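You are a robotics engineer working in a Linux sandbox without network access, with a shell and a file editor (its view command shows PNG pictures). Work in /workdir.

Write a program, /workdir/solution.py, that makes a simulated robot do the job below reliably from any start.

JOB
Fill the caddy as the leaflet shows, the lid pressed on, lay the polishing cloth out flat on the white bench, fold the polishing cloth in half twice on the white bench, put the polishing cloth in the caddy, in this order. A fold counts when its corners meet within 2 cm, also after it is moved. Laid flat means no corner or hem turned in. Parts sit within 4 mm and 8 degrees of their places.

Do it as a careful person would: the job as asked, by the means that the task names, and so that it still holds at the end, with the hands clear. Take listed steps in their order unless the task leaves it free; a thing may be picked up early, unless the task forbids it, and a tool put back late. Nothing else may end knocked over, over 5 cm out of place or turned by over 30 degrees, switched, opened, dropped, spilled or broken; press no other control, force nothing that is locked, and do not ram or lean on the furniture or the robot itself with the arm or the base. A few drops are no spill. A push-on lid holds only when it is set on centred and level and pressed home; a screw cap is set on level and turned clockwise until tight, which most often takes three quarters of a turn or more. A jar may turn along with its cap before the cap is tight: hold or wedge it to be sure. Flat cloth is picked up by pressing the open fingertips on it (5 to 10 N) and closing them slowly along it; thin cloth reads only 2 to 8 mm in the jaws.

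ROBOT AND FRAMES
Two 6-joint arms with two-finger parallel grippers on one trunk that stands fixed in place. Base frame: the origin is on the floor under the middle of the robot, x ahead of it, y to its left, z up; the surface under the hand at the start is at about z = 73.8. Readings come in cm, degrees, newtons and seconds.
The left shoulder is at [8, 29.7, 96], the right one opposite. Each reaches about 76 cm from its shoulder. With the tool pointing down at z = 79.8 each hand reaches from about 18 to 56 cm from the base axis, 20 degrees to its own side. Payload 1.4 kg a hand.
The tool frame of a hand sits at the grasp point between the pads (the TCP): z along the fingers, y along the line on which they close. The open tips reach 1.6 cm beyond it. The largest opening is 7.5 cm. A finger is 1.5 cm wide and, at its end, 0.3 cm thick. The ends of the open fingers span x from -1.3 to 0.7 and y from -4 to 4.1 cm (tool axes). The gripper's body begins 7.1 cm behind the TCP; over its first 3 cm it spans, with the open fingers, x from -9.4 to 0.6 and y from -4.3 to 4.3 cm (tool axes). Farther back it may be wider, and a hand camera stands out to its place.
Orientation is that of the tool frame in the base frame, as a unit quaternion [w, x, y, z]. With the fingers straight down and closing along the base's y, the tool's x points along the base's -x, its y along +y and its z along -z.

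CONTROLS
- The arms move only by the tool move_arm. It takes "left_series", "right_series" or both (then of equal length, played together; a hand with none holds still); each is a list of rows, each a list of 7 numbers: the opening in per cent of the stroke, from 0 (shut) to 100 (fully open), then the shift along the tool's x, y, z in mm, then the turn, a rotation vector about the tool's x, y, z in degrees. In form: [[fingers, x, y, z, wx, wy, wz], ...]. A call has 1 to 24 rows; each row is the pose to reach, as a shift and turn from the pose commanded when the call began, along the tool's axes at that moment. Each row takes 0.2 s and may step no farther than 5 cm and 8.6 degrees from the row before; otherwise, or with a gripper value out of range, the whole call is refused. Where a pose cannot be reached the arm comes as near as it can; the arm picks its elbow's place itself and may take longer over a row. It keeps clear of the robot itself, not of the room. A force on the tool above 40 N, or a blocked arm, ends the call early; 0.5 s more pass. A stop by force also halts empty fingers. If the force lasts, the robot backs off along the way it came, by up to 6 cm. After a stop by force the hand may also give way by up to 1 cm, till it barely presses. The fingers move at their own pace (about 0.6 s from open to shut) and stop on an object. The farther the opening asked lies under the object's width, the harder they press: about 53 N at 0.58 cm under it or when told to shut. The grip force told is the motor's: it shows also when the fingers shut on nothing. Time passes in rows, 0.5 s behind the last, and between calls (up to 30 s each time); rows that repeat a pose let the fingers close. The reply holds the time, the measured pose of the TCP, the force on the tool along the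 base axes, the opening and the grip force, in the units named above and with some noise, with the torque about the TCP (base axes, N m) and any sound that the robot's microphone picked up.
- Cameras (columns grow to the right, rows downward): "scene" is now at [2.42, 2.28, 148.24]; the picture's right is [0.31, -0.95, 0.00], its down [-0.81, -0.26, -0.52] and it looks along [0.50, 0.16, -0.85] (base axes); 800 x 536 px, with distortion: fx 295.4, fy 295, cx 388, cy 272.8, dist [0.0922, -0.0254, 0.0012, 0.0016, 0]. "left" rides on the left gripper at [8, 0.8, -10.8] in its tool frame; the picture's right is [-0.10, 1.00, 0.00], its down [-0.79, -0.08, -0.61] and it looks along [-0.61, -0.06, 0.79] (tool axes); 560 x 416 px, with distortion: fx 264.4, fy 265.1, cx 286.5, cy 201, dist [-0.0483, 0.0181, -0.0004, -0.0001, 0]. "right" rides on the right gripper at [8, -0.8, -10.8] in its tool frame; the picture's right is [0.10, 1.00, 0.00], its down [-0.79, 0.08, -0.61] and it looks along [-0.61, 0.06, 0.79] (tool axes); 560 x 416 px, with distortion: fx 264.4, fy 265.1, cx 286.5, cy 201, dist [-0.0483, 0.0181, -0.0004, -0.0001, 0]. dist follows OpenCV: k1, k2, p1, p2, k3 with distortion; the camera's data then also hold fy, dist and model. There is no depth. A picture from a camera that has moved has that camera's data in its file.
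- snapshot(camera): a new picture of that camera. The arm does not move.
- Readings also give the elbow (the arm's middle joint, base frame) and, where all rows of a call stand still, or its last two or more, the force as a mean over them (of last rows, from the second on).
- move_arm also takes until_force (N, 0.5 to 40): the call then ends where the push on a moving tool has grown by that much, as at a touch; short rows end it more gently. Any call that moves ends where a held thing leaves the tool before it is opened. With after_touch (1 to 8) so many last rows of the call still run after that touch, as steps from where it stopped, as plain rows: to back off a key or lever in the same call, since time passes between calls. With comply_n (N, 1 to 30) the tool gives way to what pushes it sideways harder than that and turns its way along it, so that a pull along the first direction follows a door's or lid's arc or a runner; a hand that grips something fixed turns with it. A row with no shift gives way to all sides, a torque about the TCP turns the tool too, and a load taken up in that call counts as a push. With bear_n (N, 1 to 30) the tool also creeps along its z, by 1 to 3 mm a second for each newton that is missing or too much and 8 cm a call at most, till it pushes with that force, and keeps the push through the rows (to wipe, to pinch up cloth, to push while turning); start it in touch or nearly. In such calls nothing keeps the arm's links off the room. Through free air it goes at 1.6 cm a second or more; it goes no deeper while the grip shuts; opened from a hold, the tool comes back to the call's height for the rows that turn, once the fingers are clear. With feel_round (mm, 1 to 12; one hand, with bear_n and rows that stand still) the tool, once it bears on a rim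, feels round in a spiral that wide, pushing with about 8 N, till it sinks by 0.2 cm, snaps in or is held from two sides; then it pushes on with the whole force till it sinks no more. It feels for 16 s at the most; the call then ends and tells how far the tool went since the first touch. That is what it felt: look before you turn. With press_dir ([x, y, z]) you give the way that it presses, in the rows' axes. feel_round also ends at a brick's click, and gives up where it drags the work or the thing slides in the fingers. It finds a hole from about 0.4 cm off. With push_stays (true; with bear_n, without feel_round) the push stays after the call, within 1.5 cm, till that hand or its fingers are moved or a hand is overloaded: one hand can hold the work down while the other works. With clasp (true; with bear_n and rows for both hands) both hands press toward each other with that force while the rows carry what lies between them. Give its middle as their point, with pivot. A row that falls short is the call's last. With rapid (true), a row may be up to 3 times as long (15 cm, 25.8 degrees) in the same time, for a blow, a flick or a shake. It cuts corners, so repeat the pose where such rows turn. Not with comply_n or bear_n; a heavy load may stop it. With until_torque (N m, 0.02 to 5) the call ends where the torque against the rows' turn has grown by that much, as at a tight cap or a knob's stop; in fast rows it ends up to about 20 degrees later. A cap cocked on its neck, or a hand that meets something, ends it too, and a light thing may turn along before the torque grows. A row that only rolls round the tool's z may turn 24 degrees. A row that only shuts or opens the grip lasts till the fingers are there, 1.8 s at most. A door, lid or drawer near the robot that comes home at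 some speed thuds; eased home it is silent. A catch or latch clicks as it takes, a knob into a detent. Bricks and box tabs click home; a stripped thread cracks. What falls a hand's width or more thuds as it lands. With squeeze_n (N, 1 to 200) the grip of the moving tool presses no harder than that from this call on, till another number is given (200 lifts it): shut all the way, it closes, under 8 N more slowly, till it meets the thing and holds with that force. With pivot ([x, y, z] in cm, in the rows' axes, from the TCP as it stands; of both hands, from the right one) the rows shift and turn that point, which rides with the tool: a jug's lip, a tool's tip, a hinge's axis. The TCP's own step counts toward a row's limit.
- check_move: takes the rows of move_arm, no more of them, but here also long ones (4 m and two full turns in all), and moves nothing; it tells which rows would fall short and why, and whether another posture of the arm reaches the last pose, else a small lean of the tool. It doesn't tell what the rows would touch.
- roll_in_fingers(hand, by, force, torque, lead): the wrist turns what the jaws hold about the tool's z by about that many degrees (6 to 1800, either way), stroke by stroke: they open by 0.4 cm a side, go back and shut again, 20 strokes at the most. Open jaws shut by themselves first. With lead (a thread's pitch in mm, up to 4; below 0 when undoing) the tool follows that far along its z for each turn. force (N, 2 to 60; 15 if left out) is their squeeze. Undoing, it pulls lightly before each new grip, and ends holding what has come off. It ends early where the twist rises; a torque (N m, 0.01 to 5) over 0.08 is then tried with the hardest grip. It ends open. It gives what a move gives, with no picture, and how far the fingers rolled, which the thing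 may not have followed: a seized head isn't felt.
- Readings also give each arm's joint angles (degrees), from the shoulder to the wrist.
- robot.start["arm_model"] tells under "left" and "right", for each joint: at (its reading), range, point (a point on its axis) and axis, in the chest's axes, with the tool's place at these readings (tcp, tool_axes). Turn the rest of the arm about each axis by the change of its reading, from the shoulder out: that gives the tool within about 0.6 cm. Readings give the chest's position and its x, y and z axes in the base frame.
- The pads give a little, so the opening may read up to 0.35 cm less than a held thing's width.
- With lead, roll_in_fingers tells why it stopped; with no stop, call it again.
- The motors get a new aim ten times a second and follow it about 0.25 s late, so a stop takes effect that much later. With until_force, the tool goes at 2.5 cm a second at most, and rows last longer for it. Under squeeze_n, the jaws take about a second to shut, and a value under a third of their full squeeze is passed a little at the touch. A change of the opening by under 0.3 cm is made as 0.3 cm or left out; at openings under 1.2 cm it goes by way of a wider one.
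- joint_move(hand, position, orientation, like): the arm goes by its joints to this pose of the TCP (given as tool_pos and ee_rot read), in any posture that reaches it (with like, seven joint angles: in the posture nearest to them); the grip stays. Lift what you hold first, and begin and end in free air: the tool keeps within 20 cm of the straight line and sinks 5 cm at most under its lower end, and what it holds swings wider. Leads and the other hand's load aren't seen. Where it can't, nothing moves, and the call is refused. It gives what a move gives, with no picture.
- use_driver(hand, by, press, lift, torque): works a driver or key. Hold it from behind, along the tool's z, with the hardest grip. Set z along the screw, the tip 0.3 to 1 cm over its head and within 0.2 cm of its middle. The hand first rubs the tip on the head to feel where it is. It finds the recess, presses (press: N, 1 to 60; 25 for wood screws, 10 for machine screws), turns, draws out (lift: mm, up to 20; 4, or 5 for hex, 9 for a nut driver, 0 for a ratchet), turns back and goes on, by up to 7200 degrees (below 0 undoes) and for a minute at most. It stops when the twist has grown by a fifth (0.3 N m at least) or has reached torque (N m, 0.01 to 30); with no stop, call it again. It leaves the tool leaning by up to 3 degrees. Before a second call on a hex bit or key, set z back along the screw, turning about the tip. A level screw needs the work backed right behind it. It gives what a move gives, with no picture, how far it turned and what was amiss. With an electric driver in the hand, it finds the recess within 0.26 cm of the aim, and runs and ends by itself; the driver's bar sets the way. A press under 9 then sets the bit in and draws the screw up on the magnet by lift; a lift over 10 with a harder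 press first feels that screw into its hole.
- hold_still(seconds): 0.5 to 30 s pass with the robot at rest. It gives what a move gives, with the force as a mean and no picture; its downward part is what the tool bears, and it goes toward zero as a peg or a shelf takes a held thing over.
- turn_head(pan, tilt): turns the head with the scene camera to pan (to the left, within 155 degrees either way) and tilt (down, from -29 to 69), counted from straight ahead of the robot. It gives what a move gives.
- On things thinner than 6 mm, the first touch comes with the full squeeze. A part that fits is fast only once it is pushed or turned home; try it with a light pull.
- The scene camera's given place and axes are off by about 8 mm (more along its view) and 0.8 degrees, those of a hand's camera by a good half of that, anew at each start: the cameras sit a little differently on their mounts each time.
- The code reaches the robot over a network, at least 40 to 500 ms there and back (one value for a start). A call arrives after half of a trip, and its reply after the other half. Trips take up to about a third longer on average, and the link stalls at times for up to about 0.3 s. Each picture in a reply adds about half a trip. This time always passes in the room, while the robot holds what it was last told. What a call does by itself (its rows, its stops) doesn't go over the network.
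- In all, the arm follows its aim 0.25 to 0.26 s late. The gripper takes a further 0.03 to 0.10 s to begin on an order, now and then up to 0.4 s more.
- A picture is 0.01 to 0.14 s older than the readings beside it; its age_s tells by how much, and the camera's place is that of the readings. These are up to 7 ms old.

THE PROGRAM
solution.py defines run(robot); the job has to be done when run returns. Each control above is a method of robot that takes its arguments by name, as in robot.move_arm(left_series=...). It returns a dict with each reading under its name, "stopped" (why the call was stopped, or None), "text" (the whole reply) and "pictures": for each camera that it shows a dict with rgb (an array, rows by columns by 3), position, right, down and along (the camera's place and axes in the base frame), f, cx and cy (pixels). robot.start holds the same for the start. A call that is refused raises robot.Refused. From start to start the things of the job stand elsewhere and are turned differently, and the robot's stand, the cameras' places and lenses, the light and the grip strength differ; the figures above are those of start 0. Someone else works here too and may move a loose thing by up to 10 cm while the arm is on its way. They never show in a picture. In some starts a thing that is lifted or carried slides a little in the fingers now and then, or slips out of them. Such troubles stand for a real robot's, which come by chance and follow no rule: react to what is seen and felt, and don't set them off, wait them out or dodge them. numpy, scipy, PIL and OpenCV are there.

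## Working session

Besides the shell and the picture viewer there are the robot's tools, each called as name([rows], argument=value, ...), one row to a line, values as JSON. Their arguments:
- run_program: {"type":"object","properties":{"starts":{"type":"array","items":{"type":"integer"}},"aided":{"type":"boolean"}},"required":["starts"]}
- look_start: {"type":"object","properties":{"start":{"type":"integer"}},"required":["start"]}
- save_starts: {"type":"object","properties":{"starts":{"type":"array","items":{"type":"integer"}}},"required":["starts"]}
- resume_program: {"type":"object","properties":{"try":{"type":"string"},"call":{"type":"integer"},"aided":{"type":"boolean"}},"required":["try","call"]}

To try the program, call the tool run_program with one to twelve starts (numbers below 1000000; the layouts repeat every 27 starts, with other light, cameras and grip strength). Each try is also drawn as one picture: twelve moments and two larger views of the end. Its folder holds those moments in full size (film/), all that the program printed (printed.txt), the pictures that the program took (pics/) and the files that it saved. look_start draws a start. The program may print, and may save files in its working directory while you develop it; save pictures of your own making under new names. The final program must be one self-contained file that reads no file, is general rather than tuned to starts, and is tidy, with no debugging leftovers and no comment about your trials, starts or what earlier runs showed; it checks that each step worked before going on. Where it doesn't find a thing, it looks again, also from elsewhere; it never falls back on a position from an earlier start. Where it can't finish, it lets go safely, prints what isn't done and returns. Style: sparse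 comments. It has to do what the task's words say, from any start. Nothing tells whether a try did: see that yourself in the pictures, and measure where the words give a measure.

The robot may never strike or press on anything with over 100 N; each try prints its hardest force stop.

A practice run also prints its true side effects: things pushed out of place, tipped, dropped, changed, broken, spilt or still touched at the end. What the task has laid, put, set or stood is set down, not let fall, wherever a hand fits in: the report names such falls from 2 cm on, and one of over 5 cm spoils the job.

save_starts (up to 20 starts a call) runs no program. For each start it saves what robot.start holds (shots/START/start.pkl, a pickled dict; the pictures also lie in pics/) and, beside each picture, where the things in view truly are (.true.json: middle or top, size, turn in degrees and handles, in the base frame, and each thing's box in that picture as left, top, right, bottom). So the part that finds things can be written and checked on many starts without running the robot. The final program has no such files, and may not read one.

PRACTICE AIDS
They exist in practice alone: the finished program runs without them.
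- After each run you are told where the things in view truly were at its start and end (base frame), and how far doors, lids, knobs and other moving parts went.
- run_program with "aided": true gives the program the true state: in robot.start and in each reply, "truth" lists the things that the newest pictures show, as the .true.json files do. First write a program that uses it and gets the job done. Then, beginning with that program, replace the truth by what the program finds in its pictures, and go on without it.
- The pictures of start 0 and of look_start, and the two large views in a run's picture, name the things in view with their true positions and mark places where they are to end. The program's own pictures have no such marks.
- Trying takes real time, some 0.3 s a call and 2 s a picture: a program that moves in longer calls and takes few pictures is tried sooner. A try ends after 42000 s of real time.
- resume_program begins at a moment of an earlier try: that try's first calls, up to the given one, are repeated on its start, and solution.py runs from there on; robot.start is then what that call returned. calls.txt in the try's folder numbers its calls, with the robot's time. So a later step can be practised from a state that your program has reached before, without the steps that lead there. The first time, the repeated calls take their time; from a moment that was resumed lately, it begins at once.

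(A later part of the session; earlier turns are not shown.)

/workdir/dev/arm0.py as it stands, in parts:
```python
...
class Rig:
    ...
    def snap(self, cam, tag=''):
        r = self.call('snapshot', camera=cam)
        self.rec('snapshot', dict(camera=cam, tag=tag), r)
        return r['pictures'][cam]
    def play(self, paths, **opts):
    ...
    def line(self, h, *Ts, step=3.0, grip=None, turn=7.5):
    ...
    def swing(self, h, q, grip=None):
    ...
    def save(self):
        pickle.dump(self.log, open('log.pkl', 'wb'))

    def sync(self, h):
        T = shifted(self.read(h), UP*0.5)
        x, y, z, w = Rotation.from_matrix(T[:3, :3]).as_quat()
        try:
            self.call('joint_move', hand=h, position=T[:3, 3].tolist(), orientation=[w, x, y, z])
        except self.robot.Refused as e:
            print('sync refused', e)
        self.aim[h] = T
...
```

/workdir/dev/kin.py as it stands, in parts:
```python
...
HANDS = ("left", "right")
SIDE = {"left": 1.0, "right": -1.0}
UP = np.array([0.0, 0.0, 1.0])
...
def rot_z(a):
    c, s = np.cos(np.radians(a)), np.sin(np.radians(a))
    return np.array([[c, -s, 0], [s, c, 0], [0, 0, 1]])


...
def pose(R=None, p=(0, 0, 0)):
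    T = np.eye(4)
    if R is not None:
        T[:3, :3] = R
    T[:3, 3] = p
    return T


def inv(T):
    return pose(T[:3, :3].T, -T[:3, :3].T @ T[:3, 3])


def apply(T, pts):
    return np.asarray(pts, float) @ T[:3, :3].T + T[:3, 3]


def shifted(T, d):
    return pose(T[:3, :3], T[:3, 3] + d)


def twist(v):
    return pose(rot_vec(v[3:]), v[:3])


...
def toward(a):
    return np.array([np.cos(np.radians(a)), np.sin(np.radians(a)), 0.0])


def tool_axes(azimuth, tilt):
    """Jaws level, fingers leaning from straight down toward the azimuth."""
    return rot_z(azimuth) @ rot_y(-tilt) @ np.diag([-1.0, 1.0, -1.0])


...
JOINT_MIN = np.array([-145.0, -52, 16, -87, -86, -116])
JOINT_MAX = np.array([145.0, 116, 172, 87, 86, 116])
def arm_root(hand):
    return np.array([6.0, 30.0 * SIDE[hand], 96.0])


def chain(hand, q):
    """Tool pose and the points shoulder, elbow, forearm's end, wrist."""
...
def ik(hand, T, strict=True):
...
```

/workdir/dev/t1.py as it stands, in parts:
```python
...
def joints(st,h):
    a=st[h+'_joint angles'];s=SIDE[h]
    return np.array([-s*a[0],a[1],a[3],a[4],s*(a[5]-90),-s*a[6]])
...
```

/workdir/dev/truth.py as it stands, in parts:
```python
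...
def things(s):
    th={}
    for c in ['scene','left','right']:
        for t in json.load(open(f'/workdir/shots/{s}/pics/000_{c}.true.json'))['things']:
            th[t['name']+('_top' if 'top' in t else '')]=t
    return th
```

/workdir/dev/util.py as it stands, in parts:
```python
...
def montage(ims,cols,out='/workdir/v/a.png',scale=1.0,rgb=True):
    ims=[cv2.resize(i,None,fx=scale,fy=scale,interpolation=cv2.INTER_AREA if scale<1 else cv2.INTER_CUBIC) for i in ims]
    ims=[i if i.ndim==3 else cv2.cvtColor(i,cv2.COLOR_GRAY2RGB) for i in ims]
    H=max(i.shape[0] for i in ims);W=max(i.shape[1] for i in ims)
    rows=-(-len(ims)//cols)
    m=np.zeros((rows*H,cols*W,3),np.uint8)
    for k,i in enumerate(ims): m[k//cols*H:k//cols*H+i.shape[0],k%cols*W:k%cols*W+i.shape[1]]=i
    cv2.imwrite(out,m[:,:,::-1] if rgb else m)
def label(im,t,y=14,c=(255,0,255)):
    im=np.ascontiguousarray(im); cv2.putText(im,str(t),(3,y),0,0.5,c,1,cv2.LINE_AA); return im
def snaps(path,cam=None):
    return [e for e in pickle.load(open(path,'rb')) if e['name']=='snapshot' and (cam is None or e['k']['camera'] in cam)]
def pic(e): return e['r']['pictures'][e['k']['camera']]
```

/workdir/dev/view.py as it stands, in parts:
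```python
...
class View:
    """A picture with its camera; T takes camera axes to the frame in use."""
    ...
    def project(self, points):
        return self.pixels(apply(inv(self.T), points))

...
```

```bash
cd /workdir && cat dev/find.py dev/arm0.py dev/util.py dev/truth.py dev/t1.py dev/e2.py
```

```text
# ---------------------------------------------------------------- finding things

def ramp(v, a, b):
    return np.clip((v - a) / (b - a), 0, 1)


def plane_grid(T, half, cell):
    a, b = (np.arange(-h, h + 1e-6, cell) for h in half)
    return apply(T, np.stack([*np.meshgrid(a, b, indexing="ij"), np.zeros((len(a), len(b)))], -1))


def find_bench(view, level):
    """The place (x, y, yaw) of a bright rectangle of the bench's size."""
    bright = np.log(view.smooth.min(2) + 10)
    ahead = heading(view.T[:3, 2])
    deep, wide = np.round(BENCH_HALF).astype(int)
    px = view.project(plane_grid(pose(rot_z(ahead), toward(ahead) * 52 + UP * level), (16, 40), 1.0))
    white = np.percentile(sample(bright, px)[view.shows(px)], 75)
    best = (-np.inf, None)
    for yaw in ahead + np.arange(-50, 50, 1.5):
        grid = plane_grid(pose(rot_z(yaw), toward(ahead) * 62 + UP * level), (80, 95), 1.0)
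        px = view.project(grid)
        seen = ndimage.binary_erosion(view.shows(px), iterations=2) * (90 / norm(grid - view.T[:3, 3])) ** 2
        flat = np.minimum(sample(bright, px) - white, 0)
        pale = (2 * ramp(flat, -1.0, -0.2) - 1) * seen
        score = 2 * ndimage.uniform_filter(pale, (2 * deep, 2 * wide), mode="constant")
        for axis, (half, other) in enumerate(((deep, wide), (wide, deep))):
            rise = np.clip(np.roll(flat, -2, axis) - np.roll(flat, 2, axis), -0.9, 0.9) * seen
            rise = ndimage.uniform_filter1d(rise, 2 * other, 1 - axis, mode="constant")
            rise = ndimage.uniform_filter1d(rise, 3, axis)
            score = score + np.roll(rise, half, axis) - np.roll(rise, -half, axis)
        score, grid = score[deep:-deep, wide:-wide], grid[deep:-deep, wide:-wide]
        at = np.unravel_index(np.argmax(score), score.shape)
        if score[at] > best[0]:
            best = (score[at], [*grid[at][:2], yaw])
    return best[1]


def bench_white(view, bench):
    px = view.project(plane_grid(bench @ pose(p=[-10, -8, 0]), (21, 37), 1.5)).reshape(-1, 2)
    px = px[view.shows(px)]
    if len(px) < 30:
        return None
    colours = sample(view.smooth, px)
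    least = colours.min(1)
    low, high = np.percentile(least, [55, 90])
    return colours[(least >= low) & (least <= high)].mean(0)


def tints(view):
    r, g, b = cv2.split(np.log((view.smooth + 6) / (view.white + 6).astype(np.float32)))
    return r - g, g - b, np.maximum(r, g)
import pickle, time
STROKE = 7.5
class Rig:
    def __init__(self, robot):
        self.robot = robot
        self.state = robot.start
        self.aim = {h: self.read(h) for h in HANDS}
        self.grip = {h: self.state[h+'_finger_gap'] if self.state[h+'_finger_force']<5 else 0 for h in HANDS}
        self.log = []
        self.truth = {}
        self.note(robot.start)
    def note(self, r):
        t = r.get('truth')
        if t:
            for x in (t['things'] if isinstance(t, dict) else t):
                self.truth[x['name'] + ('_top' if 'top' in x else '')] = x
    def call(self, name, **k):
        r = getattr(self.robot, name)(**k)
        if 'left_tool_pos' in r: self.state = r
        self.note(r)
        return r
    def rec(self, name, k, r):
        self.log.append(dict(name=name, k=k, r=r, state={a:b for a,b in self.state.items() if a not in ('pictures','scene','left','right')}, aim={h:self.aim[h].copy() for h in HANDS}, grip=dict(self.grip), truth=dict(self.truth)))
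    def read(self, h):
        w, x, y, z = self.state[h + '_ee_rot']
        return pose(Rotation.from_quat([x, y, z, w]).as_matrix(), self.state[h + '_tool_pos'])
    def snap(self, cam, tag=''):
        r = self.call('snapshot', camera=cam)
        self.rec('snapshot', dict(camera=cam, tag=tag), r)
        return r['pictures'][cam]
    def play(self, paths, **opts):
        n = max(len(p) for p in paths.values())
        for i in range(0, n, 24):
            k = dict(opts)
            for h, p in paths.items():
                p = (p + [p[-1]] * n)[i:min(i + 24, n)]
                rows = []
                for T, g in p:
                    d = untwist(inv(self.aim[h]) @ T)
                    rows.append([float(np.clip(g / STROKE * 100, 0, 100)), *(d[:3] * 10).tolist(), *d[3:].tolist()])
                k[h + '_series'] = rows
                self.aim[h], self.grip[h] = p[-1]
            r = self.call('move_arm', **k)
            self.rec('move_arm', k, r)
            short = [a+str(r[a]) for a in r if 'out of reach' in a]
            if r['stopped'] or short:
                print('STOPPED', r['stopped'], short)
                for h in paths: self.sync(h)
                return r
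        return r
    def line(self, h, *Ts, step=3.0, grip=None, turn=7.5):
        A = self.aim[h]; out = []
        g = self.grip[h] if grip is None else grip
        for B in Ts:
            d = untwist(inv(A) @ B)
            n = max(1, int(np.ceil(max(norm(d[:3]) / step, norm(d[3:]) / turn))))
            out += [(blend(A, B, (i + 1) / n), g) for i in range(n)]
            A = B
        return out
    def swing(self, h, q, grip=None):
        q0 = ik(h, self.aim[h], False)
        g = self.grip[h] if grip is None else grip
        out = []; last = self.aim[h]; prev = last
        for t in np.linspace(0, 1, 300)[1:]:
            T = fk(h, q0 + t * (q - q0))
            d = untwist(inv(last) @ T)
            if norm(d[:3]) > 4.5 or norm(d[3:]) > 8.2:
                out.append((prev, g)); last = prev
            prev = T
        return out + [(prev, g)]
    def go(self, h, *Ts, step=3.0, grip=None, **opts):
        return self.play({h: self.line(h, *Ts, step=step, grip=grip)}, **opts)
    def park(self, *hs):
        self.play({h: self.swing(h, np.array([5 * SIDE[h], -48, 130, 50, 0, 0.])) for h in hs})
    def save(self):
        pickle.dump(self.log, open('log.pkl', 'wb'))

    def sync(self, h):
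        T = shifted(self.read(h), UP*0.5)
        x, y, z, w = Rotation.from_matrix(T[:3, :3]).as_quat()
        try:
            self.call('joint_move', hand=h, position=T[:3, 3].tolist(), orientation=[w, x, y, z])
        except self.robot.Refused as e:
            print('sync refused', e)
        self.aim[h] = T
    def q(self, h):
        return ik(h, self.read(h), False)
    def lag(self, h):
        return self.q(h) - ik(h, self.aim[h], False)
    def settle(self, h, T, n=3):
        for _ in range(n):
            self.go(h, fk(h, ik(h, T, False) - self.lag(h)))
    def hold(self, h, grip, n=1, **o):
        return self.play({h: [(self.aim[h], grip)] * n}, **o)
import cv2,numpy as np,pickle,glob,json,sys
np.set_printoptions(precision=2,suppress=True,linewidth=170)
def montage(ims,cols,out='/workdir/v/a.png',scale=1.0,rgb=True):
    ims=[cv2.resize(i,None,fx=scale,fy=scale,interpolation=cv2.INTER_AREA if scale<1 else cv2.INTER_CUBIC) for i in ims]
    ims=[i if i.ndim==3 else cv2.cvtColor(i,cv2.COLOR_GRAY2RGB) for i in ims]
    H=max(i.shape[0] for i in ims);W=max(i.shape[1] for i in ims)
    rows=-(-len(ims)//cols)
    m=np.zeros((rows*H,cols*W,3),np.uint8)
    for k,i in enumerate(ims): m[k//cols*H:k//cols*H+i.shape[0],k%cols*W:k%cols*W+i.shape[1]]=i
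    cv2.imwrite(out,m[:,:,::-1] if rgb else m)
def label(im,t,y=14,c=(255,0,255)):
    im=np.ascontiguousarray(im); cv2.putText(im,str(t),(3,y),0,0.5,c,1,cv2.LINE_AA); return im
def snaps(path,cam=None):
    return [e for e in pickle.load(open(path,'rb')) if e['name']=='snapshot' and (cam is None or e['k']['camera'] in cam)]
def pic(e): return e['r']['pictures'][e['k']['camera']]
import json,glob,pickle,numpy as np
def things(s):
    th={}
    for c in ['scene','left','right']:
        for t in json.load(open(f'/workdir/shots/{s}/pics/000_{c}.true.json'))['things']:
            th[t['name']+('_top' if 'top' in t else '')]=t
    return th
import sys,time; sys.path.insert(0,'/workdir/dev')
from util import *
from truth import things
exec(''.join(open(f'/workdir/dev/{n}.py').read() for n in ('kin','view','shapes','world','find')))
NAMES={'tin':'beeswax tin','lid':'tin lid','brush':'round wax brush','flask':'small oil flask','cork':'cork block','stand':'brush stand','caddy':'caddy'}
def joints(st,h):
    a=st[h+'_joint angles'];s=SIDE[h]
    return np.array([-s*a[0],a[1],a[3],a[4],s*(a[5]-90),-s*a[6]])
BALL=unit(np.array([[a,b,c] for a in(-1,0,1) for b in(-1,0,1) for c in(-1,0,1) if a or b or c]))
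def mask_robot(v,st):
    B=inv(v.T);m=v.hull(apply(B,TRUNK),3)
    for h in HANDS:
        T,p=chain(h,joints(st,h))
        for a,b,r in ((p[0],p[1],5.5),(p[1]+UP*3,p[2],6),(p[2],p[3],5),(p[3],apply(T,[-4.4,0,-8]),5),(apply(T,[9,0,-12]),apply(T,[0,0,-12]),2.5)):
            m|=v.hull(apply(B,np.vstack([a+BALL*r,b+BALL*r])),3)
        for P in both_fingers(FINGER_BODY,7.5)+[PALM]: m|=v.hull(apply(B@T,P),4)
    v.clear=~m
def draw(v,shape,T,im,c=(255,0,255)):
    _,px,_=edge_pixels(v,shape,T)
    for p in np.round(px).astype(int): im[p[1],p[0]]=c
if __name__=='__main__':
  stats={};ims=[]
  for f in sorted(glob.glob('shots/*/start.pkl')):
    s=int(f.split('/')[1]);d=pickle.load(open(f,'rb'));th=things(s)
    v=View(d['pictures']['scene']);v.hand=None;mask_robot(v,d)
    w=World({});t=time.time()
    b=find_bench(v,74);w.reset('bench',b+[74],[1.5,1.5,1.5,1]);w.rest['bench']=np.eye(4)
    sup=w.observe(v,'bench');tb=th['white bench_top']
    e=w.x[w.slot['bench']]-[*tb['top'][:2],tb['yaw']+90,tb['top'][2]]
    if sup<.6 or abs(e).max()>4:
        print(s,'%.2f'%sup,e,'%.1f'%(time.time()-t));im=v.rgb.copy();im[~v.clear,2]=255;draw(v,SHAPES['bench'],inv(v.T)@w.place('bench'),im);ims.append(label(im,s))
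    v.white=bench_white(v,w.place('bench'));F=cv2.merge(tints(v))
    for n,N in NAMES.items():
        if N not in th: continue
        w.put(n,pose(rot_z(th[N]['yaw']),[*th[N]['centre'][:2],w.level]),(.05,.05,.5))
    for n in ['caddy']+list(NAMES):
        if n not in w.rest: continue
        if n!='caddy' and not v.shows(v.project(apply(w.place(n),SHAPES[n].corners))).all(): continue
        sp=w.observe(v,n);stats.setdefault((n,'sup'),[]).append([[sp]*3])
        T=w.place(n)
        for i,(c,P,Nn) in enumerate(SHAPES[n].skin()):
            P=apply(T,P);px=v.project(P);ok=(((Nn@T[:3,:3].T)*unit(v.T[:3,3]-P)).sum(1)>.3)&v.shows(px)
            if ok.any(): stats.setdefault((n,c),[]).append(sample(F,px[ok]))
    px=v.project(np.array([th['polishing cloth']['centre']])+np.random.randn(20,3)*[1.5,1.5,0]);px=px[v.shows(px)]
    if len(px): stats.setdefault(('cloth',''),[]).append(sample(F,px))
    px=v.project(plane_grid(w.place('bench')@pose(p=[-10,-8,0]),(21,37),5)).reshape(-1,2);stats.setdefault(('bench',''),[]).append(sample(F,px[v.shows(px)]))
  for k,x in sorted(stats.items()): print(k,len(x),*np.percentile(np.vstack(x),[3,15,50,85,97],axis=0).T)
  if ims: montage(ims[:4],2,scale=.7)
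def run(robot):
    np.set_printoptions(precision=2,suppress=True)
    r = Rig(robot)
    for h in HANDS: r.sync(h)
    q0 = {h: ik(h, pose(tool_axes(-20*SIDE[h], 20), [45, 15*SIDE[h], 92])) for h in HANDS}
    r.play({h: r.swing(h, q0[h]) for h in HANDS})
    for g in (0, 2, 4.5, 7.5):
        r.play({h: [(r.aim[h], g)]*3 for h in HANDS})
        for h in HANDS: r.snap(h, 'finger')
    D = []
    for a in list(np.arange(0, 3.1, .3)) + list(np.arange(2.7, -1.6, -.3)) + list(np.arange(-1.2, 2, .3)) + [1.8]*3:
        r.play({h: [(fk(h, q0[h] + a*np.array([-SIDE[h],1,-1,1,1,1])), 7.5)] for h in HANDS})
        D.append([a, *(r.q('left') - q0['left']), *(r.q('right') - q0['right'])])
    np.save('fr.npy', D)
    r.park(*HANDS)
    r.snap('scene')
    h = 'left'
    c = r.truth['polishing cloth']; z0 = r.truth['white bench_top']['top'][2]
    p = np.array(c['own_corners'][3]); p[:2] += unit(np.array(c['centre'][:2]) - p[:2]) * 2.0
    R = tool_axes(30, 10)
    T = pose(R, [*p[:2], z0]); T = shifted(T, -R[:, 2] * 1.6)
    r.play({h: r.swing(h, ik(h, shifted(T, UP * 10)), 3.0)})
    r.settle(h, shifted(T, UP * 3))
    r.snap(h)
    A = r.aim[h]
    for dz in np.arange(1, 6.1, 1):
        r.go(h, shifted(A, -UP * dz))
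        print(dz, r.read(h)[:3, 3] - T[:3, 3], r.state[h + '_wrist_force'])
    r.snap(h)
    r.play({h: [(r.aim[h], g) for g in (2.5, 2, 1.5, 1, 0.5, 0, 0, 0)]})
    print('gap', r.state[h + '_finger_gap'], r.state[h + '_finger_force'])
    r.snap(h)
    r.go(h, shifted(A, UP * 8)); r.snap(h)
    print('gap', r.state[h + '_finger_gap'])
    r.go(h, pose(tool_axes(0, 60), [48, 25, 104]), pose(tool_axes(0, 80), [48, 25, 122]))
    r.play({'right': r.swing('right', ik('right', pose(tool_axes(75, 45), [38, -10, 98])))})
    r.snap('scene'); r.snap('right'); r.snap(h)
    print(r.truth['polishing cloth'], r.state[h + '_finger_gap'])
    r.save()
```

View /workdir/start0/pics/000_scene.png

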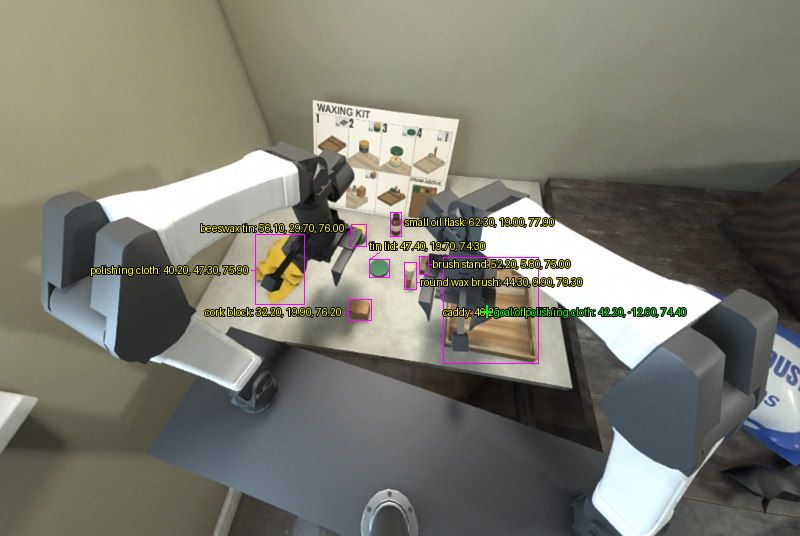

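```bash
cd /workdir && cat > dev/t2.py <<'E'
import sys; sys.path.insert(0,'/workdir/dev')
from util import *
ims=[]
for s in (0,1,3,5):
    e=snaps(f'runs/005_start{s}/log.pkl','scene')[0]
    ims.append(label(pic(e)['rgb'].copy(),s))
montage(ims,2,scale=0.9)
E
python dev/t2.py; python -c "
import sys; sys.path.insert(0,'/workdir/dev')
from truth import things
print(things(3)['polishing cloth'])
print(things(3)['caddy'], things(3)['caddy_top'])
"; cat runs/006_start3/printed.txt | tail -12
```

```text
{'name': 'polishing cloth', 'centre': [48.8, 32.1, 75.2], 'corners': [[54.7, 28.9, 73.1], [58.0, 35.3, 74.0], [40.9, 35.6, 73.3], [39.2, 24.1, 73.2]], 'top_z': 79.3, 'own_corners': [[54.7, 28.9, 73.1], [58.0, 35.3, 74.0], [48.8, 36.9, 77.3], [39.2, 24.1, 73.2]], 'lies_open': 0.19, 'box': [502, 153, 580, 251]}
{'name': 'caddy', 'centre': [38.9, -30.1, 74.5], 'size': [21.4, 29.4, 3.0], 'yaw': -96.0, 'tilt': 0, 'foot_top_z': [73.0, 76.0], 'box': [25, -18, 245, 224]} {'name': 'caddy', 'top': [34.9, -29.7, 73.6], 'size': [19.6, 19.6], 'yaw': -96.0}
1.0 [-0.08  0.01  2.16] [-0.4, -0.1, 2.4]
2.0 [ 0.11 -0.03  1.23] [-1.4, 0.6, 2.8]
3.0 [ 0.08 -0.01  0.19] [-1.7, 1.1, 3.3]
4.0 [ 0.09 -0.04  0.09] [-1.5, -0.4, 8.8]
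5.0 [ 0.09 -0.02  0.02] [-5.3, 0.2, 16.5]
6.0 [ 0.12  0.06 -0.08] [-8.6, 1.1, 24.9]
gap 0.0 46.9
gap 0.0
{'name': 'polishing cloth', 'centre': [50.6, 25.1, 109.1], 'corners': [[56.0, 19.4, 98.4], [52.6, 31.5, 95.7], [44.1, 27.8, 120.8], [44.9, 20.9, 108.9]], 'top_z': 126.2, 'own_corners': [[47.2, 29.5, 91.4], [55.4, 22.0, 97.8], [44.1, 27.8, 120.8], [44.9, 20.9, 108.9]], 'lies_open': 0.11} 0.0
```

View /workdir/v/a.png

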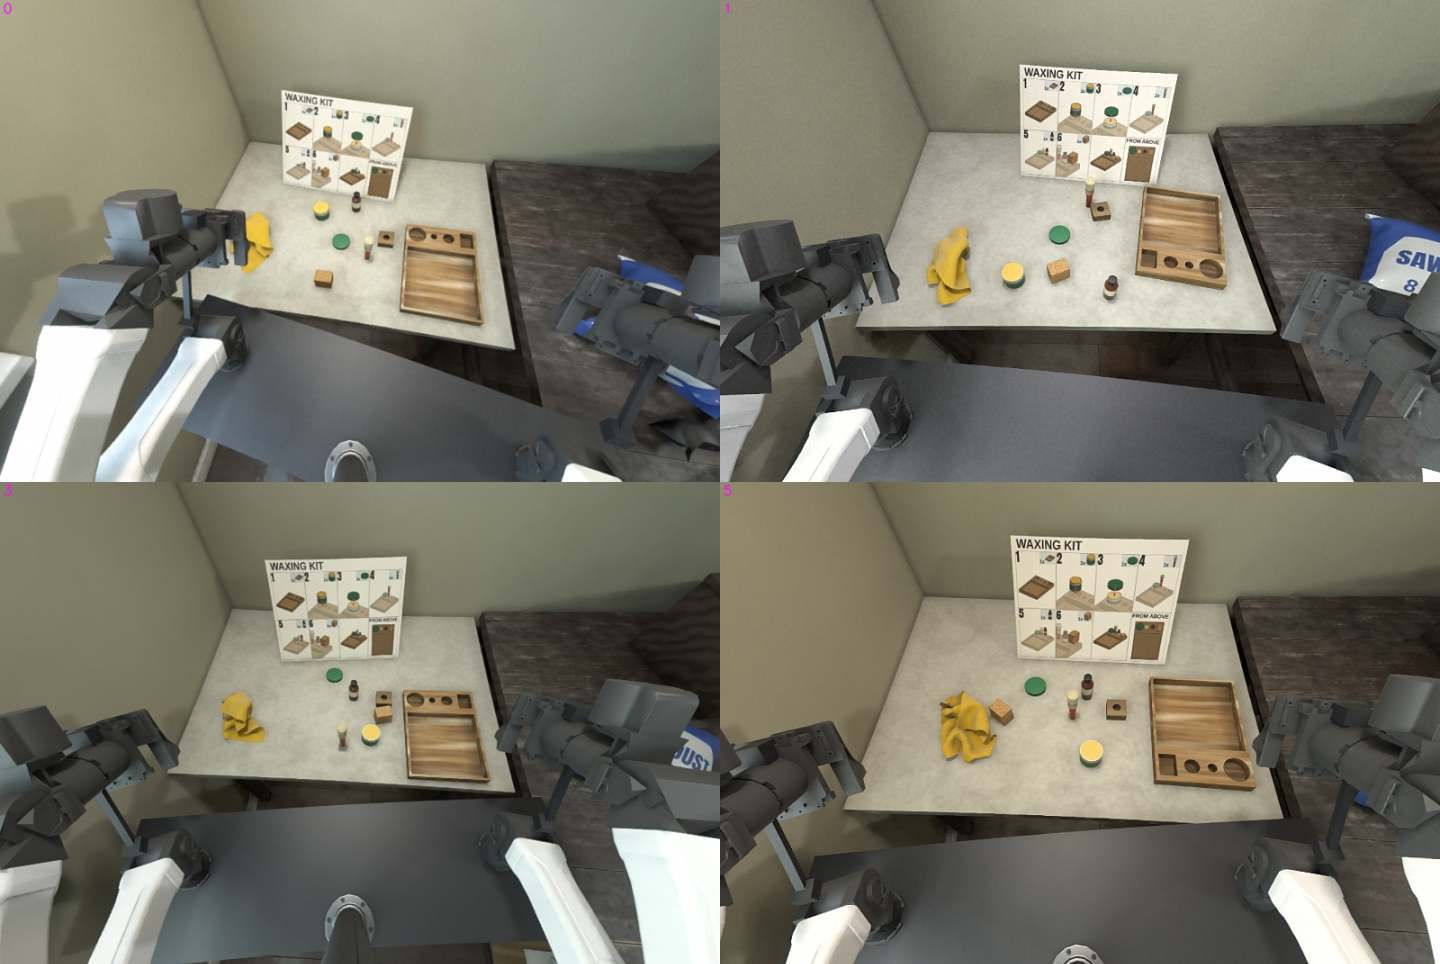

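```bash
cd /workdir && cat > dev/t2.py <<'E'
import sys; sys.path.insert(0,'/workdir/dev')
from t1 import *
def box(lo,hi):
    return np.array([[x,y,z] for x in (lo[0],hi[0]) for y in (lo[1],hi[1]) for z in (lo[2],hi[2])])
def crop(p,st,h,k=3):
    v=View(p);T,ch=chain(h,joints(st,h))
    c=np.round(v.project(apply(T,[[0,0,-8]]))[0]).astype(int)
    x0,y0=np.clip(c[0]-85,0,630),np.clip(c[1]-85,0,366)
    im=cv2.resize(v.rgb[y0:y0+170,x0:x0+170],None,fx=k,fy=k,interpolation=cv2.INTER_CUBIC)
    im=np.uint8(255*(im/255.)**.7)
    for B in (box([-9.4,-4.3,-10.1],[.6,4.3,-7.1]),box([7.4,-1.5+.8*SIDE[h],-13.2],[10.2,1.5+.8*SIDE[h],-10.2])):
        px=(v.project(apply(T,B))-[x0,y0]+.5)*k
        for i in range(8):
            for b in (1,2,4):
                if not i&b: cv2.line(im,tuple(px[i].astype(int)),tuple(px[i|b].astype(int)),(255,0,255),1)
    return im
ims=[]
for s in (0,26,2):
    d=pickle.load(open(f'shots/{s}/start.pkl','rb'))
    ims.append(crop(d['pictures']['scene'],d,'left' if s else 'right'))
e=snaps('runs/005_start3/log.pkl','scene')[0]; ims.append(crop(pic(e),e['state'],'right'))
e=snaps('runs/006_start3/log.pkl','scene')[-1]
for h in HANDS: ims.append(crop(pic(e),e['state'],h))
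montage(ims,3)
for s in range(27):
    d=pickle.load(open(f'shots/{s}/start.pkl','rb'));tb=things(s)['white bench_top']
    B=pose(rot_z(tb['yaw']+90),tb['top']);l=apply(inv(B),arm_root('left'));r=apply(inv(B),arm_root('right'))
    print(s,'yaw %.0f pan %.0f'%(tb['yaw']+90,d['head pan, tilt'][0]),'L %.0f,%.0f R %.0f,%.0f'%(l[0]+33.9,47.25-l[1],r[0]+33.9,47.25-r[1]),'q1 %.0f %.0f'%(joints(d,'left')[0],joints(d,'right')[0]))
E
python dev/t2.py
```

```text
0 yaw 9 pan 18 L -15,29 R -24,88 q1 -8 48
1 yaw 5 pan 5 L -22,19 R -27,78 q1 -16 31
2 yaw -32 pan -23 L -37,21 R -5,71 q1 -51 -11
3 yaw -6 pan -2 L -24,21 R -17,81 q1 -30 31
4 yaw -5 pan -2 L -22,19 R -17,79 q1 -41 22
5 yaw -7 pan -5 L -21,21 R -14,80 q1 -21 29
6 yaw -12 pan -9 L -26,17 R -13,76 q1 -46 11
7 yaw 8 pan 4 L -18,20 R -26,79 q1 -18 43
8 yaw 2 pan -1 L -19,14 R -21,74 q1 -40 15
9 yaw -9 pan -8 L -30,15 R -20,74 q1 -45 11
10 yaw -15 pan -14 L -27,17 R -12,75 q1 -44 11
11 yaw -12 pan -14 L -27,19 R -15,78 q1 -35 16
12 yaw 7 pan 8 L -22,20 R -30,80 q1 -18 -27
13 yaw 10 pan 11 L -13,22 R -23,81 q1 -17 44
14 yaw -4 pan -3 L -25,20 R -21,79 q1 -44 26
15 yaw 1 pan -8 L -18,15 R -19,75 q1 -44 27
16 yaw 14 pan 10 L -12,19 R -26,77 q1 -17 45
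17 yaw -6 pan 4 L -38,26 R -32,86 q1 -40 42
18 yaw -36 pan -34 L -47,21 R -12,69 q1 -54 -20
19 yaw -6 pan -11 L -20,15 R -14,75 q1 -45 14
20 yaw 1 pan 0 L -23,17 R -24,77 q1 -30 28
21 yaw 3 pan 5 L -18,18 R -21,77 q1 -31 20
22 yaw -8 pan -10 L -23,15 R -15,74 q1 -45 9
23 yaw 6 pan 2 L -9,15 R -16,75 q1 -28 30
24 yaw 2 pan 9 L -16,20 R -18,80 q1 -40 42
25 yaw 14 pan 15 L -17,27 R -32,85 q1 -12 45
26 yaw -54 pan -56 L -53,24 R -5,60 q1 -0 -0
```

View /workdir/v/a.png

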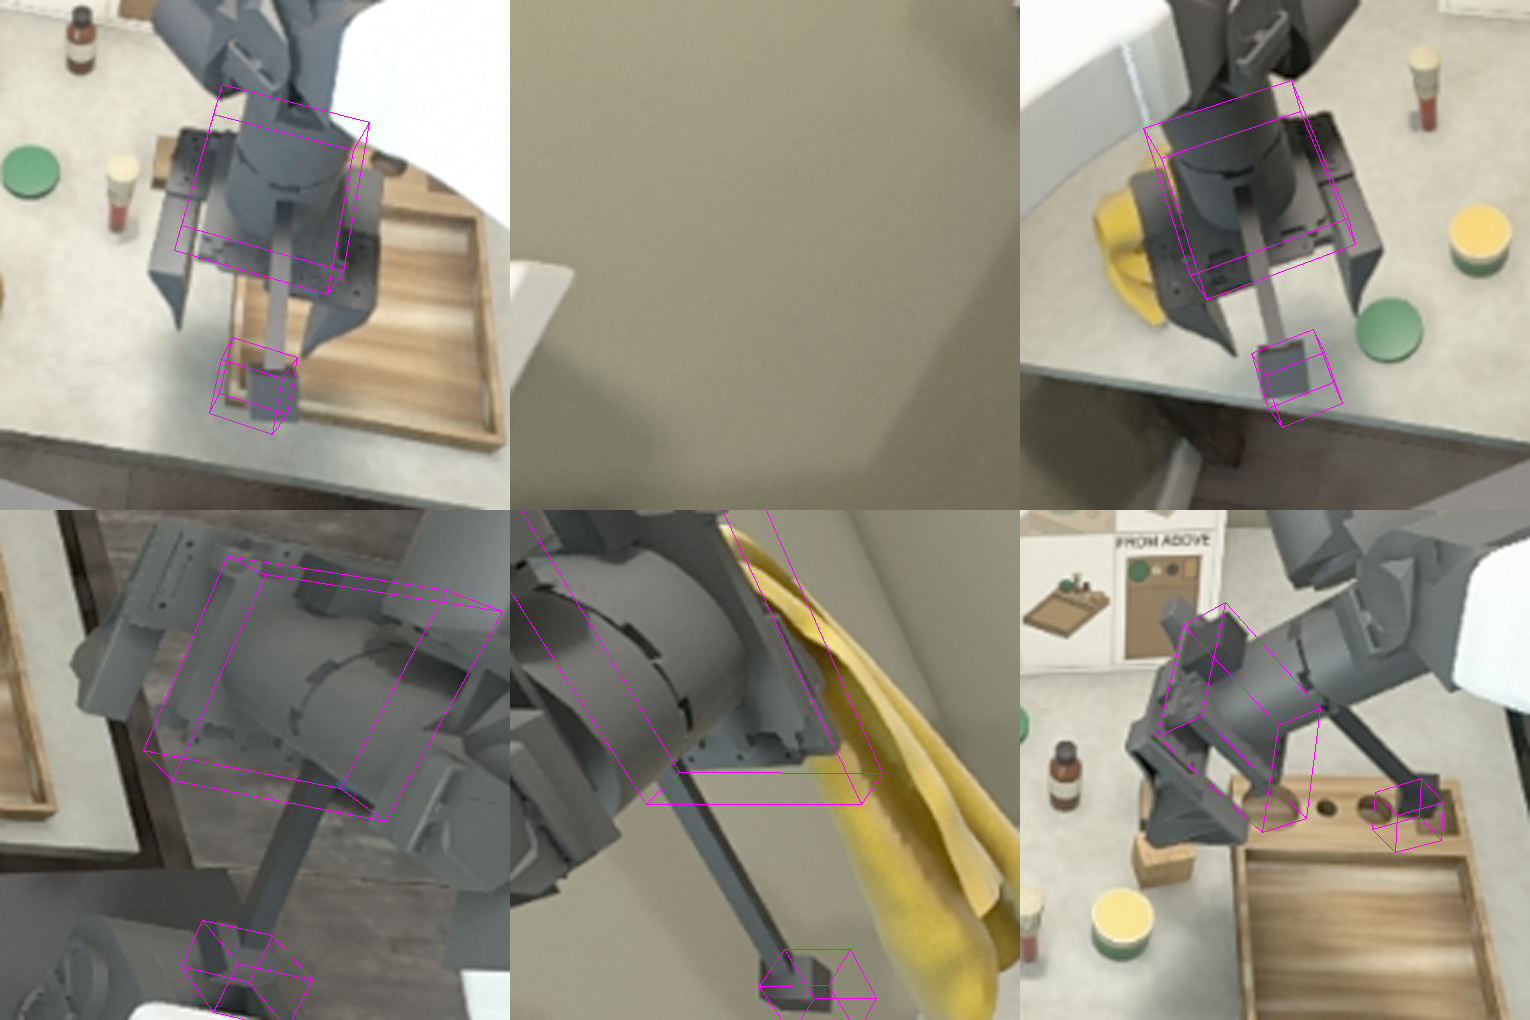

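```bash
cd /workdir && cat > dev/t3.py <<'E'
import sys; sys.path.insert(0,'/workdir/dev')
from t1 import *
def load(q):
    s=np.radians(q);f=s[1]+s[2]-np.pi/2;p=f+s[3]
    return np.array([np.sin(s[1]),np.cos(f)+.2*np.sin(f),np.cos(p),np.cos(p)*np.cos(s[4]),np.sin(p)*np.sin(s[4])])
for f in sorted(glob.glob('runs/00[56]*/log.pkl')):
    L=[e for e in pickle.load(open(f,'rb')) if e['name']=='move_arm']
    for h in HANDS:
        X=[];Y=[];S=[]
        for e in L:
            if e['r']['stopped'] or any('out of reach' in a for a in e['r']): break
            rows=e['k'].get(h+'_series')
            if not rows or len(rows)<2: continue
            tw=lambda r: twist(np.r_[np.array(r[1:4])/10,r[4:]])
            A=e['aim'][h];Pv=A@inv(tw(rows[-1]))@tw(rows[-2])
            c=ik(h,A,False);d=c-ik(h,Pv,False);q=joints(e['state'],h)
            X.append(load(q));Y.append(q-c);S.append(np.sign(d)*(abs(d)>.7))
        if len(X)<8: continue
        X,Y,S=map(np.array,(X,Y,S));print(f,h,len(X))
        for j,cols in enumerate(([],[0,1,2],[1,2],[2],[4],[])):
            ok=S[:,j]!=0;A=np.c_[X[ok][:,cols],S[ok,j],np.ones(ok.sum())]
            c=np.linalg.lstsq(A,Y[ok,j],rcond=None)[0];print('  ',j+1,ok.sum(),c,'%.2f'%np.std(A@c-Y[ok,j]))
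E
python dev/t3.py
```

```text
runs/006_start3/log.pkl left 11
   1 1 [-0.1 -0.1] 0.00
   2 4 [-0.95  3.86 -3.63 -0.63 -2.05] 0.00
   3 5 [-5.87  1.7  -0.54  4.61] 0.35
   4 2 [-0.04 -0.46 -0.36] 0.00
   5 0 [0. 0. 0.] nan
   6 1 [-0.01  0.01] 0.00
numpy/_core/_methods.py:222: RuntimeWarning: Degrees of freedom <= 0 for slice
  ret = _var(a, axis=axis, dtype=dtype, out=out, ddof=ddof,
numpy/_core/_methods.py:180: RuntimeWarning: invalid value encountered in divide
  arrmean = um.true_divide(arrmean, div, out=arrmean,
numpy/_core/_methods.py:214: RuntimeWarning: invalid value encountered in scalar divide
  ret = ret.dtype.type(ret / rcount)
```

```bash
cd /workdir && cat > dev/e3.py <<'E'
def run(robot):
    r = Rig(robot)
    pan = robot.start['head pan, tilt'][0]
    for h in HANDS: r.sync(h)
    r.play({h: r.line(h, shifted(r.aim[h], UP*max(0, 96-r.aim[h][2,3]))) for h in HANDS})
    park = {h: np.array([pan+5*SIDE[h], -48, 100, 80, 0, 0.]) for h in HANDS}
    r.play({h: r.swing(h, park[h]) for h in HANDS})
    r.snap('scene')
    rng = np.random.default_rng(int(abs(pan)))
    D = []
    for i in range(22):
        Q = {}
        for h in HANDS:
            while True:
                q = ik(h, pose(rot_z(pan-8)@tool_axes(rng.uniform(-60,60), rng.uniform(-10,55)), arm_root(h)+toward(pan-8)*rng.uniform(25,55)+UP*rng.uniform(-6,8)))
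                if q is not None and (q>JOINT_MIN+4).all() and (q<JOINT_MAX-4).all(): break
            Q[h] = q
        for k in range(3):
            before = {h: ik(h, r.aim[h], False) for h in HANDS}
            if k: Q = {h: Q[h] + rng.choice([-3., 3.], 6)*(1 if k==1 else 0) - (step[h] if k==2 else 0) for h in HANDS}
            step = {h: Q[h]-before[h] for h in HANDS}
            r.play({h: r.swing(h, Q[h]) for h in HANDS})
            D.append([[Q[h], step[h], r.q(h)] for h in HANDS])
    np.save('sag.npy', D)
    r.log = [e for e in r.log if e['name']=='snapshot']
    r.save()
E
cat dev/kin.py dev/arm0.py dev/e3.py > solution.py
```

```text
(no output)
```

run_program(starts=[17,26,23,18], aided=true)

```text
start 17: the program ran to its end; ended at 119 s after 71 calls; force stops 0; side effects: none; picture: runs/007_start17/film.png
truly, at the start (base frame, cm): caddy middle [62.8, -28.1, 75.0], turned -90.0 degrees; beeswax tin middle [66.0, 17.3, 75.7], turned -127.0 degrees; round wax brush middle [62.2, 8.5, 79.0], turned 15.0 degrees; small oil flask middle [61.2, -2.3, 77.7], turned 81.0 degrees; cork block middle [52.9, 7.3, 75.9], turned 77.0 degrees; tin lid middle [79.2, -0.9, 74.1], turned 92.0 degrees; polishing cloth middle [60.3, 36.5, 75.9], its own corners [[64.3, 33.0, 73.6], [70.1, 40.2, 74.7], [59.9, 41.4, 78.7], [48.6, 32.5, 73.7]], 19% lying open; white bench top [75.2, 1.7, 73.5], turned -96.0 degrees; caddy top [58.8, -28.1, 74.1], turned -90.0 degrees
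truly, at the end (base frame, cm): caddy middle [62.8, -28.1, 75.0], turned -90.0 degrees; beeswax tin middle [66.0, 17.3, 75.7], turned -127.0 degrees; round wax brush middle [62.2, 8.5, 79.0], turned 15.0 degrees; small oil flask middle [61.2, -2.3, 77.7], turned 81.0 degrees; cork block middle [52.9, 7.3, 75.9], turned 77.0 degrees; tin lid middle [79.2, -0.9, 74.1], turned 92.0 degrees; polishing cloth middle [60.3, 36.5, 75.9], its own corners [[64.3, 33.0, 73.6], [70.1, 40.2, 74.7], [59.9, 41.4, 78.7], [48.6, 32.5, 73.7]], 19% lying open; white bench top [75.2, 1.7, 73.5], turned -96.0 degrees; caddy top [58.8, -28.1, 74.1], turned -90.0 degrees; sawdust sack middle [41.7, -71.7, 82.7]; brush stand middle [66.9, -10.5, 74.7], turned -96.0 degrees

start 26: the program ran to its end; ended at 121 s after 163 calls; force stops 0; side effects: none; picture: runs/007_start26/film.png
truly, at the start (base frame, cm): caddy middle [3.4, -59.9, 76.1], turned -136.0 degrees; beeswax tin middle [47.2, -44.2, 76.8], turned -123.0 degrees; round wax brush middle [37.4, -64.0, 80.1], turned -67.0 degrees; small oil flask middle [17.8, -36.0, 78.8], turned 113.0 degrees; cork block middle [34.4, -42.5, 77.0], turned 29.0 degrees; tin lid middle [36.6, -56.4, 75.2], turned -136.0 degrees; polishing cloth middle [49.6, -17.1, 77.2], its own corners [[49.1, -22.8, 74.7], [57.4, -24.6, 75.8], [53.0, -13.2, 77.4], [39.8, -9.6, 74.7]], 19% lying open; white bench top [38.7, -53.9, 74.6], turned -144.0 degrees; brush stand middle [24.1, -55.9, 75.8], turned -144.0 degrees
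truly, at the end (base frame, cm): caddy middle [3.4, -59.9, 76.1], turned -136.0 degrees; beeswax tin middle [47.2, -44.2, 76.8], turned -123.0 degrees; round wax brush middle [37.4, -64.0, 80.1], turned -67.0 degrees; small oil flask middle [17.8, -36.0, 78.8], turned 113.0 degrees; cork block middle [34.4, -42.5, 77.0], turned 29.0 degrees; tin lid middle [36.6, -56.4, 75.2], turned -136.0 degrees; polishing cloth middle [49.6, -17.1, 77.2], its own corners [[49.1, -22.8, 74.7], [57.4, -24.6, 75.8], [53.0, -13.2, 77.4], [39.8, -9.6, 74.7]], 19% lying open; white bench top [38.7, -53.9, 74.6], turned -144.0 degrees; caddy top [0.6, -57.0, 75.2], turned -136.0 degrees; brush stand middle [24.1, -55.9, 75.8], turned -144.0 degrees; leaflet middle [41.7, -79.0, 87.9], turned -146.0 degrees
; nothing moved
STOPPED None ["left hand out of reach, approached as far as the arm canrow 1 (row 1: the arm would meet the robot's body; short by 4.4 cm and 7.0 degrees)"]
sync refused it found no way there; nothing moved
STOPPED None ["left hand out of reach, approached as far as the arm canrow 1 (row 1: the arm would meet the robot's body; short by 4.4 cm and 6.0 degrees)"]
sync refused it found no way there; nothing moved
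STOPPED None ["left hand out of reach, approached as far as the arm canrow 1 (row 1: the arm would meet the robot's body; short by 4.4 cm and 3.0 degrees)"]
sync refused it found no way there; nothing moved
STOPPED None ["left hand out of reach, approached as far as the arm canrow 1 (row 1: the arm would meet the robot's body; short by 4.6 cm and 3.0 degrees)"]
sync refused it found no way there; nothing moved
STOPPED None ["left hand out of reach, approached as far as the arm canrow 1 (row 1: the arm would meet the robot's body; short by 4.4 cm and 8.0 degrees)"]
sync refused it found no way there; nothing moved
STOPPED None ["left hand out of reach, approached as far as the arm canrow 1 (row 1: the arm would meet the robot's body; short by 4.6 cm and 8.0 degrees)"]
sync refused it found no way there; nothing moved
STOPPED None ["left hand out of reach, approached as far as the arm canrow 1 (row 1: the arm would meet the robot's body; short by 4.5 cm and 6.0 degrees)"]
sync refused it found no way there; nothing moved
STOPPED None ["left hand out of reach, approached as far as the arm canrow 1 (row 1: the arm would meet the robot's body; short by 4.4 cm and 6.0 degrees)"]
sync refused it found no way there; nothing moved
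STOPPED None ["left hand out of reach, approached as far as the arm canrow 1 (row 1: the arm would meet the robot's body; short by 4.4 cm and 3.0 degrees)"]
sync refused it found no way there; nothing moved
STOPPED None ["left hand out of reach, approached as far as the arm canrow 1 (row 1: the arm would meet the robot's body; short by 4.5 cm and 3.0 degrees)"]
sync refused it found no way there; nothing moved
STOPPED None ["left hand out of reach, approached as far as the arm canrow 1 (row 1: the arm would meet the robot's body; short by 2.8 cm and 8.0 degrees)"]
sync refused it found no way there; nothing moved
STOPPED None ["left hand out of reach, approached as far as the arm canrow 1 (row 1: the arm would meet the robot's body; short by 2.8 cm and 8.0 degrees)"]
sync refused it found no way there; nothing moved

start 23: the program ran to its end; ended at 119 s after 71 calls; force stops 0; side effects: none; picture: runs/007_start23/film.png
truly, at the start (base frame, cm): caddy middle [40.2, -31.9, 75.6], turned -76.0 degrees; beeswax tin middle [32.4, -8.9, 76.3], turned 139.0 degrees; round wax brush middle [50.6, 0.8, 79.6], turned 162.0 degrees; small oil flask middle [23.0, -8.2, 78.2], turned -94.0 degrees; cork block middle [41.1, -1.0, 76.5], turned 49.0 degrees; tin lid middle [25.3, 3.2, 74.6], turned 42.0 degrees; polishing cloth middle [29.2, 25.9, 76.4], its own corners [[32.8, 21.6, 74.2], [36.8, 27.2, 74.8], [27.1, 28.2, 79.2], [17.3, 21.0, 74.2]], 22% lying open; white bench top [52.4, 2.7, 74.1], turned -84.0 degrees; caddy top [36.3, -32.8, 74.7], turned -76.0 degrees; brush stand middle [46.9, -11.0, 75.3], turned -84.0 degrees; leaflet middle [71.1, -2.4, 87.3], turned -88.0 degrees
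truly, at the end (base frame, cm): caddy middle [40.2, -31.9, 75.6], turned -76.0 degrees; beeswax tin middle [32.4, -8.9, 76.3], turned 139.0 degrees; round wax brush middle [50.6, 0.8, 79.6], turned 162.0 degrees; small oil flask middle [23.0, -8.2, 78.2], turned -94.0 degrees; cork block middle [41.1, -1.0, 76.5], turned 49.0 degrees; tin lid middle [25.3, 3.2, 74.6], turned 42.0 degrees; polishing cloth middle [29.2, 25.9, 76.4], its own corners [[32.8, 21.6, 74.2], [36.8, 27.2, 74.8], [27.1, 28.2, 79.2], [17.3, 21.0, 74.2]], 22% lying open; white bench top [52.4, 2.7, 74.1], turned -84.0 degrees; caddy top [36.3, -32.8, 74.7], turned -76.0 degrees; brush stand middle [46.9, -11.0, 75.3], turned -84.0 degrees; leaflet middle [71.1, -2.4, 87.3], turned -88.0 degrees

start 18: the program ran to its end; ended at 105 s after 71 calls; force stops 0; side effects: none; picture: runs/007_start18/film.png
truly, at the start (base frame, cm): caddy middle [28.1, -59.5, 76.3], turned -142.0 degrees; beeswax tin middle [43.5, -32.4, 77.0], turned -33.0 degrees; round wax brush middle [51.7, -34.7, 80.3], turned -126.0 degrees; small oil flask middle [33.0, -32.3, 79.0], turned -21.0 degrees; cork block middle [53.4, -48.4, 77.2], turned 43.0 degrees; tin lid middle [50.1, -24.4, 75.4], turned 141.0 degrees; polishing cloth middle [61.4, -2.0, 77.6], its own corners [[63.3, -5.7, 74.9], [71.6, -3.9, 76.3], [63.0, 3.1, 76.5], [49.0, -1.6, 74.9]], 17% lying open; white bench top [56.3, -39.1, 74.8], turned -126.0 degrees; caddy top [25.7, -56.4, 75.4], turned -142.0 degrees; brush stand middle [43.1, -45.6, 76.0], turned -126.0 degrees
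truly, at the end (base frame, cm): caddy middle [28.1, -59.5, 76.3], turned -142.0 degrees; beeswax tin middle [43.5, -32.4, 77.0], turned -33.0 degrees; round wax brush middle [51.7, -34.7, 80.3], turned -126.0 degrees; small oil flask middle [33.0, -32.3, 79.0], turned -21.0 degrees; cork block middle [53.4, -48.4, 77.2], turned 43.0 degrees; tin lid middle [50.1, -24.4, 75.4], turned 141.0 degrees; polishing cloth middle [61.4, -2.0, 77.6], its own corners [[63.3, -5.7, 74.9], [71.6, -3.9, 76.3], [63.0, 3.1, 76.5], [49.0, -1.6, 74.9]], 17% lying open; white bench top [56.3, -39.1, 74.8], turned -126.0 degrees; caddy top [25.7, -56.4, 75.4], turned -142.0 degrees; brush stand middle [43.1, -45.6, 76.0], turned -126.0 degrees
```

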